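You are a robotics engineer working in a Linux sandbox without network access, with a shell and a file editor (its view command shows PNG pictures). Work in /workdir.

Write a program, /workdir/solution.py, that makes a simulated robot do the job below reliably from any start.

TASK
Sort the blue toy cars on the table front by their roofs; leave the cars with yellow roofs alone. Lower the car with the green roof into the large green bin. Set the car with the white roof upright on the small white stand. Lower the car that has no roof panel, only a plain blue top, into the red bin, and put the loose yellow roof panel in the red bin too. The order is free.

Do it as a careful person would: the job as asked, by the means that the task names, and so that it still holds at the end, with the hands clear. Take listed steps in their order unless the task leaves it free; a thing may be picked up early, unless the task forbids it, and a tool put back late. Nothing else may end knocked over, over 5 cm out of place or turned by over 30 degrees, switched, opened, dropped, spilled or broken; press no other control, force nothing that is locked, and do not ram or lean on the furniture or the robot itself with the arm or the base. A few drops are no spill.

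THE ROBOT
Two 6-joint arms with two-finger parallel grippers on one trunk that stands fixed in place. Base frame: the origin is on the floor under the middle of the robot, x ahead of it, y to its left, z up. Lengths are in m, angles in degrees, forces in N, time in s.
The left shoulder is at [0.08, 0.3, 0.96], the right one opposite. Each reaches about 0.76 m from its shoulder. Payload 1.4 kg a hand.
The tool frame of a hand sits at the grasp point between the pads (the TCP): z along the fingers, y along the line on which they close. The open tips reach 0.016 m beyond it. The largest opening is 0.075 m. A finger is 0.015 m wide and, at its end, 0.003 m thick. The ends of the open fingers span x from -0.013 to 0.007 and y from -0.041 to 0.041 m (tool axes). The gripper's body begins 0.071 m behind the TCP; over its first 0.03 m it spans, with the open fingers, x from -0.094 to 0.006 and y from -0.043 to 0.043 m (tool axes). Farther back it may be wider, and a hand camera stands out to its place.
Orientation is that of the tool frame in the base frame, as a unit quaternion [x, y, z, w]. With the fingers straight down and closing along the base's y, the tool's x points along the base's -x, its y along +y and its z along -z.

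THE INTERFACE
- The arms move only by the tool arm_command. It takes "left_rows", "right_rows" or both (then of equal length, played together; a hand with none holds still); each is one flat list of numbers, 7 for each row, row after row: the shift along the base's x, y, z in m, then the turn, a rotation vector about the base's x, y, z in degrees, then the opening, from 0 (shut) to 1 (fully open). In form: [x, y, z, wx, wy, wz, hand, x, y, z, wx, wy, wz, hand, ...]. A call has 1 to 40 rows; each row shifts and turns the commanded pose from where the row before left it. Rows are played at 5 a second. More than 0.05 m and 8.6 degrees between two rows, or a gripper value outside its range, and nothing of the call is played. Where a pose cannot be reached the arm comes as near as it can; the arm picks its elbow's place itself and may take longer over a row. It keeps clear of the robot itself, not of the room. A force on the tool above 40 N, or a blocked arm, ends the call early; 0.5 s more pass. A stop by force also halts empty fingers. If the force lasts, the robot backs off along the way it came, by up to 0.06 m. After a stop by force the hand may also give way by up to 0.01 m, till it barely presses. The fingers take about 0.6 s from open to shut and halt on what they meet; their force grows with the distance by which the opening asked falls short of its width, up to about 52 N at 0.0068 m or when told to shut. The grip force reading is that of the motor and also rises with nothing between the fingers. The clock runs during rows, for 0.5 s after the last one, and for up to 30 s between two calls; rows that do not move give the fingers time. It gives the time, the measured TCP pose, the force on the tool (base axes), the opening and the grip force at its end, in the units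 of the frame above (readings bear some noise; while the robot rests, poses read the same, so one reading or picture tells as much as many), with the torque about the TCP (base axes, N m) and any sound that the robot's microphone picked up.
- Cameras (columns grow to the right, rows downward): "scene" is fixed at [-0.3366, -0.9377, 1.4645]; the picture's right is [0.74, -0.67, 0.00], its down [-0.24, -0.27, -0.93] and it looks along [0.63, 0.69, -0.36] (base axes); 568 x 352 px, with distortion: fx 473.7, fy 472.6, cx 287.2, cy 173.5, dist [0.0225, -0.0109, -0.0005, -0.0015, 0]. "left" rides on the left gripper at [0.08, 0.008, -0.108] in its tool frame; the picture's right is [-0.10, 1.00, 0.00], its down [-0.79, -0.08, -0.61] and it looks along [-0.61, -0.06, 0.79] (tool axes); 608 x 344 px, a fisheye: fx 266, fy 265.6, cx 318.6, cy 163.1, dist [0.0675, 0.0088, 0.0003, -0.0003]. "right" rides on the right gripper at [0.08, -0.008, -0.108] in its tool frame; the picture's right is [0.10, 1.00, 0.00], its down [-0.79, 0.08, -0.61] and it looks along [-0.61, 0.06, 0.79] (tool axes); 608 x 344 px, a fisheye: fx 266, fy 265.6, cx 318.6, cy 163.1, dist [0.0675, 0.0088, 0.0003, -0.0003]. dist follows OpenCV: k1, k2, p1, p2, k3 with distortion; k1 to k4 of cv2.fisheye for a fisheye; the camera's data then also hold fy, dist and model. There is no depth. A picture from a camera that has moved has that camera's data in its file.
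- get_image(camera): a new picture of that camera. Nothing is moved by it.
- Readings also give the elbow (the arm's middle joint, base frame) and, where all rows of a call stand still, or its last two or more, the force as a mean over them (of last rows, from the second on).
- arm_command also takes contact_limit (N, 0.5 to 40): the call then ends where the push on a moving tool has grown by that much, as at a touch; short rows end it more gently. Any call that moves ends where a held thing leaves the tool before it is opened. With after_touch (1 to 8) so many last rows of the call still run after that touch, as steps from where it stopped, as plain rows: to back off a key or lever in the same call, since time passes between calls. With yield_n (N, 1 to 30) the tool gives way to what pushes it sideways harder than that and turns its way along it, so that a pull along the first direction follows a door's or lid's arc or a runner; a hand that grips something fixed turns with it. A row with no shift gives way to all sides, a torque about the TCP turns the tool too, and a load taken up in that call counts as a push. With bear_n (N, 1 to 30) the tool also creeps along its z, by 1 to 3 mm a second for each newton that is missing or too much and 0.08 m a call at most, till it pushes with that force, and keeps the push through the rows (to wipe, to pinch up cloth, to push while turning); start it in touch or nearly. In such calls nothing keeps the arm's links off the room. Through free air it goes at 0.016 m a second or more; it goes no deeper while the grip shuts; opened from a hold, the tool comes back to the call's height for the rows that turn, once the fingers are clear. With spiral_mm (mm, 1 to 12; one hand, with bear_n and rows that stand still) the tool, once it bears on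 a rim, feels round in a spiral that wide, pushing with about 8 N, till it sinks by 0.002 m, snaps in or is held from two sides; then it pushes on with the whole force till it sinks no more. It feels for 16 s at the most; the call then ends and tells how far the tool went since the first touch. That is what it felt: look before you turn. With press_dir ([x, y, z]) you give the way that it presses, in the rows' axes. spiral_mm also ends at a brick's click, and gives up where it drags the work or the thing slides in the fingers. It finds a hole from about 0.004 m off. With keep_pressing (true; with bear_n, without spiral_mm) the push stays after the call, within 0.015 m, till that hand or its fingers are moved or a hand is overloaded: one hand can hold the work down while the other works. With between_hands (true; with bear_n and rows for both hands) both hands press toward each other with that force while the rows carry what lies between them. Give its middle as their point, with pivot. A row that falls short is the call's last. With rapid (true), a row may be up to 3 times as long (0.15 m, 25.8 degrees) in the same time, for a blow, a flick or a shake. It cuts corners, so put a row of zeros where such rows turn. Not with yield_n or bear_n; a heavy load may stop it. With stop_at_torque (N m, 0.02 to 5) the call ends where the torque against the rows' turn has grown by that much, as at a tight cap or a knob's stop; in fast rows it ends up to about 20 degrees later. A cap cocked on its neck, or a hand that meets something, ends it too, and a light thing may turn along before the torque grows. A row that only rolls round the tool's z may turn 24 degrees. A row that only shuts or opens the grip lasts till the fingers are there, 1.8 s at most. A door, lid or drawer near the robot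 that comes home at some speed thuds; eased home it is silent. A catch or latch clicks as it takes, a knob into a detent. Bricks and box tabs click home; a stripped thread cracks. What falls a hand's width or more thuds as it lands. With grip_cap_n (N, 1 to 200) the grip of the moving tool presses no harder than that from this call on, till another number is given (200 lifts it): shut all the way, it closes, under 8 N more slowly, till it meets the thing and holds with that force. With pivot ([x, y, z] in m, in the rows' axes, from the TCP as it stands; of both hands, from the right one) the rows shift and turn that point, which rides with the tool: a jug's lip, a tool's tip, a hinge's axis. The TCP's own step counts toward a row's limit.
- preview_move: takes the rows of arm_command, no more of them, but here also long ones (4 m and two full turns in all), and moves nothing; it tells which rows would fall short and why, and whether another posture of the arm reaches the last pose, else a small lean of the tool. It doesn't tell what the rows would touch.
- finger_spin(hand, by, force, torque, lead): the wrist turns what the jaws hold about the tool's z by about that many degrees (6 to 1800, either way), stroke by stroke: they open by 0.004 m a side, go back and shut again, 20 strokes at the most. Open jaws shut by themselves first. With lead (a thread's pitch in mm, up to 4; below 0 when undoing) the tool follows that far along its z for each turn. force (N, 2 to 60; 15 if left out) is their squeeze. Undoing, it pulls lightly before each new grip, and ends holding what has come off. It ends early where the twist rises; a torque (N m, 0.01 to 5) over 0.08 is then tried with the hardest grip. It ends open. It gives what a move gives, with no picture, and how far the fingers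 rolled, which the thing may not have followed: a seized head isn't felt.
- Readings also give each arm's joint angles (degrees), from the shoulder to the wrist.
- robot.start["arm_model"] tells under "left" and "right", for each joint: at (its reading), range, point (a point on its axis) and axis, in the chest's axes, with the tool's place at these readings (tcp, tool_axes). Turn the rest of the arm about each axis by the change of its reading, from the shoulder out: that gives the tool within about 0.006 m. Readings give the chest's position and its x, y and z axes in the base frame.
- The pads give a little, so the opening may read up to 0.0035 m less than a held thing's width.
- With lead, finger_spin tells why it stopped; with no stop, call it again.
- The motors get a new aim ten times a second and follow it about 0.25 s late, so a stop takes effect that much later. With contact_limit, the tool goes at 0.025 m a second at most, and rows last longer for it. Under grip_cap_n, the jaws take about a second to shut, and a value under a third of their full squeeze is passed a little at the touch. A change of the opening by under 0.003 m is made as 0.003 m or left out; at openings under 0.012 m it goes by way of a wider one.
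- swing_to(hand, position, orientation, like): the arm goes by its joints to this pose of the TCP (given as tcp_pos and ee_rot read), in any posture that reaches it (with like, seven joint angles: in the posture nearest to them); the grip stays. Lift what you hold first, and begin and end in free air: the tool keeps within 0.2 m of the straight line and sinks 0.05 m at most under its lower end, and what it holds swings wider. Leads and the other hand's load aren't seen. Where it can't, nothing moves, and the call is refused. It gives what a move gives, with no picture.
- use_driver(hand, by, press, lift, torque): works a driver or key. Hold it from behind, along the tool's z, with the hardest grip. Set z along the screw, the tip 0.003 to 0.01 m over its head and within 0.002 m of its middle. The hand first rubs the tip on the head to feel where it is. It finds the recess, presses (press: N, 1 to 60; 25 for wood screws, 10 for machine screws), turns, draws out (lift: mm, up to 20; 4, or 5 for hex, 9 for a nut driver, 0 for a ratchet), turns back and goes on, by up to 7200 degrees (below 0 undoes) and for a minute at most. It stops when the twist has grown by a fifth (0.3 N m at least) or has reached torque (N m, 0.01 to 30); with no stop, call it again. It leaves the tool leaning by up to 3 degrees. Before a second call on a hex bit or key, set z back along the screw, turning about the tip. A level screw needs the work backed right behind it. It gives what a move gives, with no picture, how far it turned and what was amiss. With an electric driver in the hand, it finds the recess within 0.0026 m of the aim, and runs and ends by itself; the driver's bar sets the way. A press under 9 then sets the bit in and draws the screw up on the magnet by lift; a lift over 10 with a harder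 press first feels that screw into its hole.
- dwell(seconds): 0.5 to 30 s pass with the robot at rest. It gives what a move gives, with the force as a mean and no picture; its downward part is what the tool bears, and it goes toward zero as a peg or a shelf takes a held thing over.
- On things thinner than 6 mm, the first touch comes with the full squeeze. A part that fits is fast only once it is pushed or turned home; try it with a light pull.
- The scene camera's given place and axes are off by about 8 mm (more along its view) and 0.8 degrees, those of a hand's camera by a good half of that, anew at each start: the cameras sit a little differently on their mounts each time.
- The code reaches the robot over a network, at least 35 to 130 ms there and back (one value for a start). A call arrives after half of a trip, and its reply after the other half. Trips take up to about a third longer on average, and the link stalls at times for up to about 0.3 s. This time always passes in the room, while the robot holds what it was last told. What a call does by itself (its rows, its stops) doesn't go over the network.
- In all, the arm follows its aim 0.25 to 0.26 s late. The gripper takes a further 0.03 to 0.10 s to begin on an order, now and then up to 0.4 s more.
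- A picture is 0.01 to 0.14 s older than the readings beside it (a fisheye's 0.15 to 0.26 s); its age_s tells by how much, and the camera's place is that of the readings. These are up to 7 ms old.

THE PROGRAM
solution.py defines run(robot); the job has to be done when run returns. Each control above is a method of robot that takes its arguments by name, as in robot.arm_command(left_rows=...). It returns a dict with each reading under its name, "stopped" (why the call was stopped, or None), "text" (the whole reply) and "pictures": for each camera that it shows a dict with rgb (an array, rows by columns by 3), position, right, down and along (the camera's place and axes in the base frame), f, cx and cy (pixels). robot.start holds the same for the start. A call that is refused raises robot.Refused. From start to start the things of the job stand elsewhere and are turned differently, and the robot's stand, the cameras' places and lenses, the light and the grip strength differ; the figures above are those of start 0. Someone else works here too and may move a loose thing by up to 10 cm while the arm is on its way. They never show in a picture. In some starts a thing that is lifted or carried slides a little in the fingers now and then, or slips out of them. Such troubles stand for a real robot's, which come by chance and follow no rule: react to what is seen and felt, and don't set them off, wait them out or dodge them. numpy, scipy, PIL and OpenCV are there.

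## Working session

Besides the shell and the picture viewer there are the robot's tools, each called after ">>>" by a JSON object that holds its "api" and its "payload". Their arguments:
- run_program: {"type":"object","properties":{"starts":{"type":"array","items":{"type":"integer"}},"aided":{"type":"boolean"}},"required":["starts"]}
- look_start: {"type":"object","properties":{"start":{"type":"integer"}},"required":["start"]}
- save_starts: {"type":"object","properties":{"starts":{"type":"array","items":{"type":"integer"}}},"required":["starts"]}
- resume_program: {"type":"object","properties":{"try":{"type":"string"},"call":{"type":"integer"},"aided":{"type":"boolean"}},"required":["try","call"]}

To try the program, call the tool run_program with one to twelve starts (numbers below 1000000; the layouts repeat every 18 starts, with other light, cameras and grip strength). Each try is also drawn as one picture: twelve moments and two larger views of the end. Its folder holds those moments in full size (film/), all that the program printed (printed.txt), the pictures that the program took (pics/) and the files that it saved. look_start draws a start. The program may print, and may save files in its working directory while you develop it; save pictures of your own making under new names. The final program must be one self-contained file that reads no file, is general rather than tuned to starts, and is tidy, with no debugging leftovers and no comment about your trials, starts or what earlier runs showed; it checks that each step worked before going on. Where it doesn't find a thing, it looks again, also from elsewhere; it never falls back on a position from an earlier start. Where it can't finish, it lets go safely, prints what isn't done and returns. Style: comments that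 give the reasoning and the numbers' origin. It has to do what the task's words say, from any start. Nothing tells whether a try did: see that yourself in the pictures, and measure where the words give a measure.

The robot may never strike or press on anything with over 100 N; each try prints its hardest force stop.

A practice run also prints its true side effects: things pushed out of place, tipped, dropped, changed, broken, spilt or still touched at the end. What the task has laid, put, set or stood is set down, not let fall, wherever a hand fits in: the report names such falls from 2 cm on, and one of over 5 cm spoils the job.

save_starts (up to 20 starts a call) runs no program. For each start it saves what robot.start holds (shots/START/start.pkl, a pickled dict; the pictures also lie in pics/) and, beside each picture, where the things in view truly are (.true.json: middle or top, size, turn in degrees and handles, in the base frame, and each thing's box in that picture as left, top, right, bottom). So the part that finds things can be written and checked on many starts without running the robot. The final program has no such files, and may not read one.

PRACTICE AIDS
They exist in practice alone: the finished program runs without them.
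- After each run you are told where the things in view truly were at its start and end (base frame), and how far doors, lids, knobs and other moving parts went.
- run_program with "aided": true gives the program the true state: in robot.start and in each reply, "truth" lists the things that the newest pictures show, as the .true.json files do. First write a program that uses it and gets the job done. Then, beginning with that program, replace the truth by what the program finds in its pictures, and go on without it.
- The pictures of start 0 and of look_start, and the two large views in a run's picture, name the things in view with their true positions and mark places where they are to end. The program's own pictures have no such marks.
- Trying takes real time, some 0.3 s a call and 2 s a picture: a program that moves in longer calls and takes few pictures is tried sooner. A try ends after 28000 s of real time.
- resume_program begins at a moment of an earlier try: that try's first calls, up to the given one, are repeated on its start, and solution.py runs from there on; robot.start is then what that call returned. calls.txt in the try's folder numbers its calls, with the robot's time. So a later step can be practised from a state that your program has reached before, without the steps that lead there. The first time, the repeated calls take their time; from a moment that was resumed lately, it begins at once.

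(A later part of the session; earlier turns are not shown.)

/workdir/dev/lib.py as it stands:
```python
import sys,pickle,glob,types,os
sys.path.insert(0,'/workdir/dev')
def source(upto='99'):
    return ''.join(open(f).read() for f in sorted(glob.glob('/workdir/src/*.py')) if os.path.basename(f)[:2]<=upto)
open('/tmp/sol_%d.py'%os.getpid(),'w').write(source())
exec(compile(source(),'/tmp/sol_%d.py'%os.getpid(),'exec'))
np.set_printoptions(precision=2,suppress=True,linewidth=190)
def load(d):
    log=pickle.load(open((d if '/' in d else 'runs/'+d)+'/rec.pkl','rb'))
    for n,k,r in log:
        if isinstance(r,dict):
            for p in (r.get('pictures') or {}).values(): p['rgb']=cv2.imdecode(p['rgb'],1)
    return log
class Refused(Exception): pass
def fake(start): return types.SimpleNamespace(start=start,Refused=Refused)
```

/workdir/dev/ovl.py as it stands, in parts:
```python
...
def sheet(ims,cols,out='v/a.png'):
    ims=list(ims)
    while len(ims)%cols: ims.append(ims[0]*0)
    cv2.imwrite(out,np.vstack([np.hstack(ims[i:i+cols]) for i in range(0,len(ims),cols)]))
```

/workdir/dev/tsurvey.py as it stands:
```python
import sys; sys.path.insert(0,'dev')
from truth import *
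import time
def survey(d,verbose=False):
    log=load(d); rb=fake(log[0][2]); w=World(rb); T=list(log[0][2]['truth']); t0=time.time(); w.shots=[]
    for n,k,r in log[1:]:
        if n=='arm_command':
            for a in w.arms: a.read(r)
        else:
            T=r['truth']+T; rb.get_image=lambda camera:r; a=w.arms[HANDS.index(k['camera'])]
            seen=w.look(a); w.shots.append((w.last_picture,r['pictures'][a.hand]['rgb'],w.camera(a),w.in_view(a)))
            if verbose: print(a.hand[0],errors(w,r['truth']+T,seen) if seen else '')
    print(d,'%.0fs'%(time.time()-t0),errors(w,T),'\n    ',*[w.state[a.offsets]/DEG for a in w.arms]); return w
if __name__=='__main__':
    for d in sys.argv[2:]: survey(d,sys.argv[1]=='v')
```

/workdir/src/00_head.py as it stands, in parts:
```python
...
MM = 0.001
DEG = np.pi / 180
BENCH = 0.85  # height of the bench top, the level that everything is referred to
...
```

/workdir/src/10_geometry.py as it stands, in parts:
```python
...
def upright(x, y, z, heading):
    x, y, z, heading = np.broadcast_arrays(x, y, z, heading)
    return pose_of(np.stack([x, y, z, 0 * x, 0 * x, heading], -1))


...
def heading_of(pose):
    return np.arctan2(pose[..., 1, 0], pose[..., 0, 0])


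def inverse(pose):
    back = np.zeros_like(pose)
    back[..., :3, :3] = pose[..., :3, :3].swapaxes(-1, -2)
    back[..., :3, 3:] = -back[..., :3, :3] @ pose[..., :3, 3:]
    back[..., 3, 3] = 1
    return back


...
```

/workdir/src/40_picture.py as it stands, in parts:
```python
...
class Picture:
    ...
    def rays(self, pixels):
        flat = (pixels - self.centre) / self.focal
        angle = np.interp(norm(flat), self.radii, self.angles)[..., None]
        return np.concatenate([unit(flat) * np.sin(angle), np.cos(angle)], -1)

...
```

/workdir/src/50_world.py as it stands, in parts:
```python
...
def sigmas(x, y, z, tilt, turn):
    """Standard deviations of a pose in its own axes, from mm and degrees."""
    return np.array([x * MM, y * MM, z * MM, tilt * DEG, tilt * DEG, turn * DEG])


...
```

```bash
cd /workdir; cat > dev/tstand.py <<'EOF'
import sys; sys.path.insert(0,'dev')
from tsurvey import *
from ovl import sheet
import io,contextlib
ims=[]
for d in sys.argv[1:]:
    with contextlib.redirect_stdout(io.StringIO()): w=survey(d)
    T=[t for n,k,r in load(d) if n=='get_image' for t in r['truth'] if t['name']=='car stand'][0]
    for i,(pic,rgb,cam,scene) in enumerate(w.shots):
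        dark=pic.cues[DARK]
        relief=dark-cv2.morphologyEx(cv2.GaussianBlur(dark,(0,0),1.5),cv2.MORPH_OPEN,np.ones((45,45)))
        mask=cv2.morphologyEx((relief>0.2).astype(np.uint8),cv2.MORPH_CLOSE,np.ones((3,3)))
        n,lab,st,mid=cv2.connectedComponentsWithStats(mask)
        im=rgb[...,::-1].copy(); im[mask>0]=im[mask>0]//2+np.array([0,0,120],np.uint8)
        for j in range(1,n):
            ray=cam[:3,:3]@pic.rays(mid[j]); dist=(BENCH+0.015-cam[2,3])/min(ray[2],-1e-3)
            size=st[j,4]*(dist/pic.focal[0]/0.1)**2
            col=np.isin(pic.paint[lab==j],(BLUE,GREEN,RED,YELLOW)).mean()
            if dist>0.6 or not 0.15<size<2.5 or col>0.15: continue
            p=cam[:3,3]+dist*ray; best=[]; t0=time.time()
            for yaw in np.arange(0,180,15):
                f=pic.fit(w.stand.shape,inverse(cam)@upright(p[0],p[1],BENCH,yaw*DEG),np.diag(sigmas(14,14,4,0.5,8)**2),scene,w.chance)
                if f: P=cam@f.pose; best.append((f.agreement,f.points,(P[0,3]-T['top'][0])/MM,(P[1,3]-T['top'][1])/MM,heading_of(P)/DEG%180))
            best.sort(reverse=True)
            print(d,i,'dist %.2f size %.2f off %.0f %.0f'%(dist,size,*(p[:2]-T['top'][:2])/MM),'%.1fs'%(time.time()-t0),*['(%.2f %d %.0f %.0f %.0f)'%b for b in best[:3]])
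        if i in(2,3,6,7): ims.append(im)
sheet(ims[:12],3,'v/a%d.png'%len(sys.argv))
EOF
export OMP_NUM_THREADS=1 OPENBLAS_NUM_THREADS=1; (python dev/tstand.py 011_start0 011_start6 011_start14 > /tmp/o1 2>&1 &  python dev/tstand.py 009_start1 009_start8 > /tmp/o2 2>&1; wait); cat /tmp/o1 /tmp/o2
```

```text
011_start0 0 dist 0.43 size 0.59 off -349 544 0.1s (0.20 7 -354 540 66) (0.19 6 -334 549 17) (0.17 5 -348 543 14)
011_start0 0 dist 0.51 size 0.46 off -402 685 0.1s (0.22 13 -419 683 179) (0.19 10 -421 686 5) (0.17 7 -383 702 57)
011_start0 2 dist 0.50 size 0.31 off -527 -300 0.2s (0.17 8 -521 -315 74) (0.17 8 -543 -313 88) (0.16 7 -545 -317 89)
011_start0 2 dist 0.53 size 0.75 off -20 4 0.2s (0.48 30 -16 -2 55) (0.47 30 -9 -2 54) (0.35 25 -17 6 39)
011_start0 3 dist 0.50 size 0.69 off -332 -365 0.0s
011_start0 3 dist 0.36 size 0.49 off -9 2 0.2s (0.54 50 -3 0 54) (0.54 51 -2 0 55) (0.54 52 -3 0 54)
011_start0 5 dist 0.53 size 0.64 off -447 100 0.1s (0.19 12 -425 88 2) (0.19 8 -443 93 97) (0.15 10 -424 102 11)
011_start0 6 dist 0.41 size 0.34 off -354 60 0.2s (0.24 12 -359 62 79) (0.23 12 -360 78 57) (0.19 11 -350 67 47)
011_start0 7 dist 0.37 size 0.39 off -47 -48 0.2s (0.25 9 -44 -50 32) (0.16 17 -40 -40 124) (0.15 8 -48 -55 19)
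011_start6 0 dist 0.54 size 0.38 off -390 735 0.1s (0.28 7 -394 733 51) (0.21 6 -369 720 71) (0.20 5 -378 710 55)
011_start6 1 dist 0.57 size 1.97 off -406 -222 0.1s (0.18 9 -417 -209 179) (0.15 6 -402 -205 110) (0.14 6 -409 -214 12)
011_start6 2 dist 0.54 size 0.59 off -646 -265 0.0s (0.15 5 -626 -273 133) (0.12 4 -624 -278 142) (0.11 2 -651 -272 102)
011_start6 2 dist 0.46 size 0.17 off -472 -231 0.2s (0.10 9 -469 -231 27) (0.06 5 -468 -241 40) (0.05 4 -474 -228 156)
011_start6 2 dist 0.50 size 0.73 off -23 6 0.2s (0.54 37 -15 2 55) (0.52 38 -15 2 55) (0.49 35 -16 2 55)
011_start6 3 dist 0.43 size 0.38 off -298 -272 0.0s (0.06 1 -297 -270 46)
011_start6 5 dist 0.60 size 0.45 off -34 -26 0.2s (0.69 22 -1 3 55) (0.23 9 -25 -22 55) (0.21 7 -17 -24 59)
011_start6 6 dist 0.50 size 0.51 off -30 -13 0.2s (0.43 21 -36 -9 56) (0.42 19 -5 24 56) (0.19 11 -11 -7 58)
011_start14 2 dist 0.51 size 0.29 off -577 -363 0.2s (0.21 10 -587 -362 87) (0.20 9 -588 -370 87) (0.15 7 -601 -364 96)
011_start14 2 dist 0.56 size 0.67 off -28 -4 0.1s (0.53 33 -10 -1 54) (0.51 31 -7 -0 54) (0.29 17 -29 -14 72)
011_start14 3 dist 0.49 size 0.56 off -394 -390 0.1s (0.31 8 -394 -365 23) (0.19 5 -401 -392 141) (0.18 6 -383 -394 117)
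011_start14 3 dist 0.46 size 0.20 off -346 -365 0.1s (0.23 7 -360 -372 20) (0.21 6 -351 -366 3) (0.21 6 -364 -381 90)
011_start14 3 dist 0.39 size 0.64 off -20 -1 0.2s (0.50 53 -11 1 54) (0.48 51 -11 1 54) (0.25 9 -34 4 167)
011_start14 3 dist 0.57 size 0.31 off -312 -482 0.1s (0.17 5 -303 -471 143) (0.17 5 -312 -470 125) (0.16 5 -319 -470 30)
011_start14 5 dist 0.57 size 0.52 off -478 105 0.1s (0.33 8 -488 114 81) (0.33 8 -488 114 81) (0.11 4 -470 72 102)
011_start14 6 dist 0.59 size 1.66 off -678 262 0.1s (0.33 13 -679 302 177) (0.29 10 -672 303 180) (0.27 8 -675 235 101)
011_start14 6 dist 0.59 size 0.51 off -36 -27 0.2s (0.71 24 -9 -4 54) (0.65 22 -11 -3 54) (0.63 22 -9 -3 54)
011_start14 7 dist 0.42 size 0.42 off -39 -37 0.2s (0.21 11 -24 -36 42) (0.19 10 -47 -42 41) (0.18 16 -39 -18 131)
009_start1 2 dist 0.53 size 0.57 off -788 -249 0.1s (0.28 10 -753 -257 100) (0.19 6 -776 -270 149) (0.17 3 -795 -275 161)
009_start1 2 dist 0.49 size 0.34 off -624 -276 0.2s (0.20 9 -642 -313 90) (0.09 4 -648 -293 96) (0.07 5 -629 -285 12)
009_start1 3 dist 0.46 size 0.63 off -434 -295 0.1s (0.33 10 -435 -306 176) (0.27 9 -435 -303 175) (0.23 7 -425 -308 66)
009_start1 3 dist 0.45 size 0.40 off -347 -295 0.2s (0.19 12 -339 -313 27) (0.16 10 -344 -297 125) (0.14 10 -336 -316 28)
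009_start1 3 dist 0.44 size 0.71 off -17 4 0.2s (0.55 48 -8 4 54) (0.53 43 -8 4 55) (0.30 15 8 0 173)
009_start1 7 dist 0.58 size 0.19 off -373 357 0.1s (0.18 7 -372 378 116) (0.18 5 -379 361 77) (0.16 6 -400 353 1)
009_start1 7 dist 0.46 size 0.55 off -26 -17 0.2s (0.72 48 -2 5 54) (0.66 49 -5 5 55) (0.65 50 -5 5 55)
009_start8 0 dist 0.41 size 0.71 off -349 546 0.2s (0.30 9 -336 550 19) (0.24 8 -363 567 179) (0.21 7 -338 553 34)
009_start8 0 dist 0.50 size 0.48 off -412 719 0.1s (0.24 13 -427 711 3) (0.20 11 -428 725 4) (0.19 8 -406 727 29)
009_start8 1 dist 0.49 size 0.16 off -464 -71 0.1s (0.17 5 -462 -52 116) (0.15 7 -449 -73 136) (0.13 8 -457 -73 176)
009_start8 2 dist 0.54 size 0.61 off -714 -210 0.0s (0.20 5 -713 -222 104) (0.16 6 -690 -218 102)
009_start8 2 dist 0.58 size 0.24 off -548 -322 0.1s (0.20 8 -575 -335 70) (0.16 10 -559 -337 18) (0.16 6 -543 -334 94)
009_start8 2 dist 0.55 size 0.70 off -27 0 0.1s (0.51 29 -22 -3 54) (0.50 30 -19 -4 55) (0.30 20 -22 3 39)
009_start8 3 dist 0.50 size 1.03 off -357 -301 0.1s (0.15 3 -357 -302 33) (0.12 2 -355 -299 42) (0.08 2 -359 -302 123)
009_start8 3 dist 0.39 size 0.70 off -21 4 0.2s (0.60 55 -8 -1 55) (0.57 53 -8 -1 54) (0.25 28 -20 11 36)
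009_start8 6 dist 0.53 size 0.67 off -36 -20 0.2s (0.65 30 -9 -6 54) (0.63 33 -11 -6 55) (0.42 25 -13 -4 57)
009_start8 7 dist 0.36 size 0.41 off -26 -12 0.2s (0.67 68 -6 -4 54) (0.62 63 -6 -4 54) (0.23 23 -20 -1 61)
```

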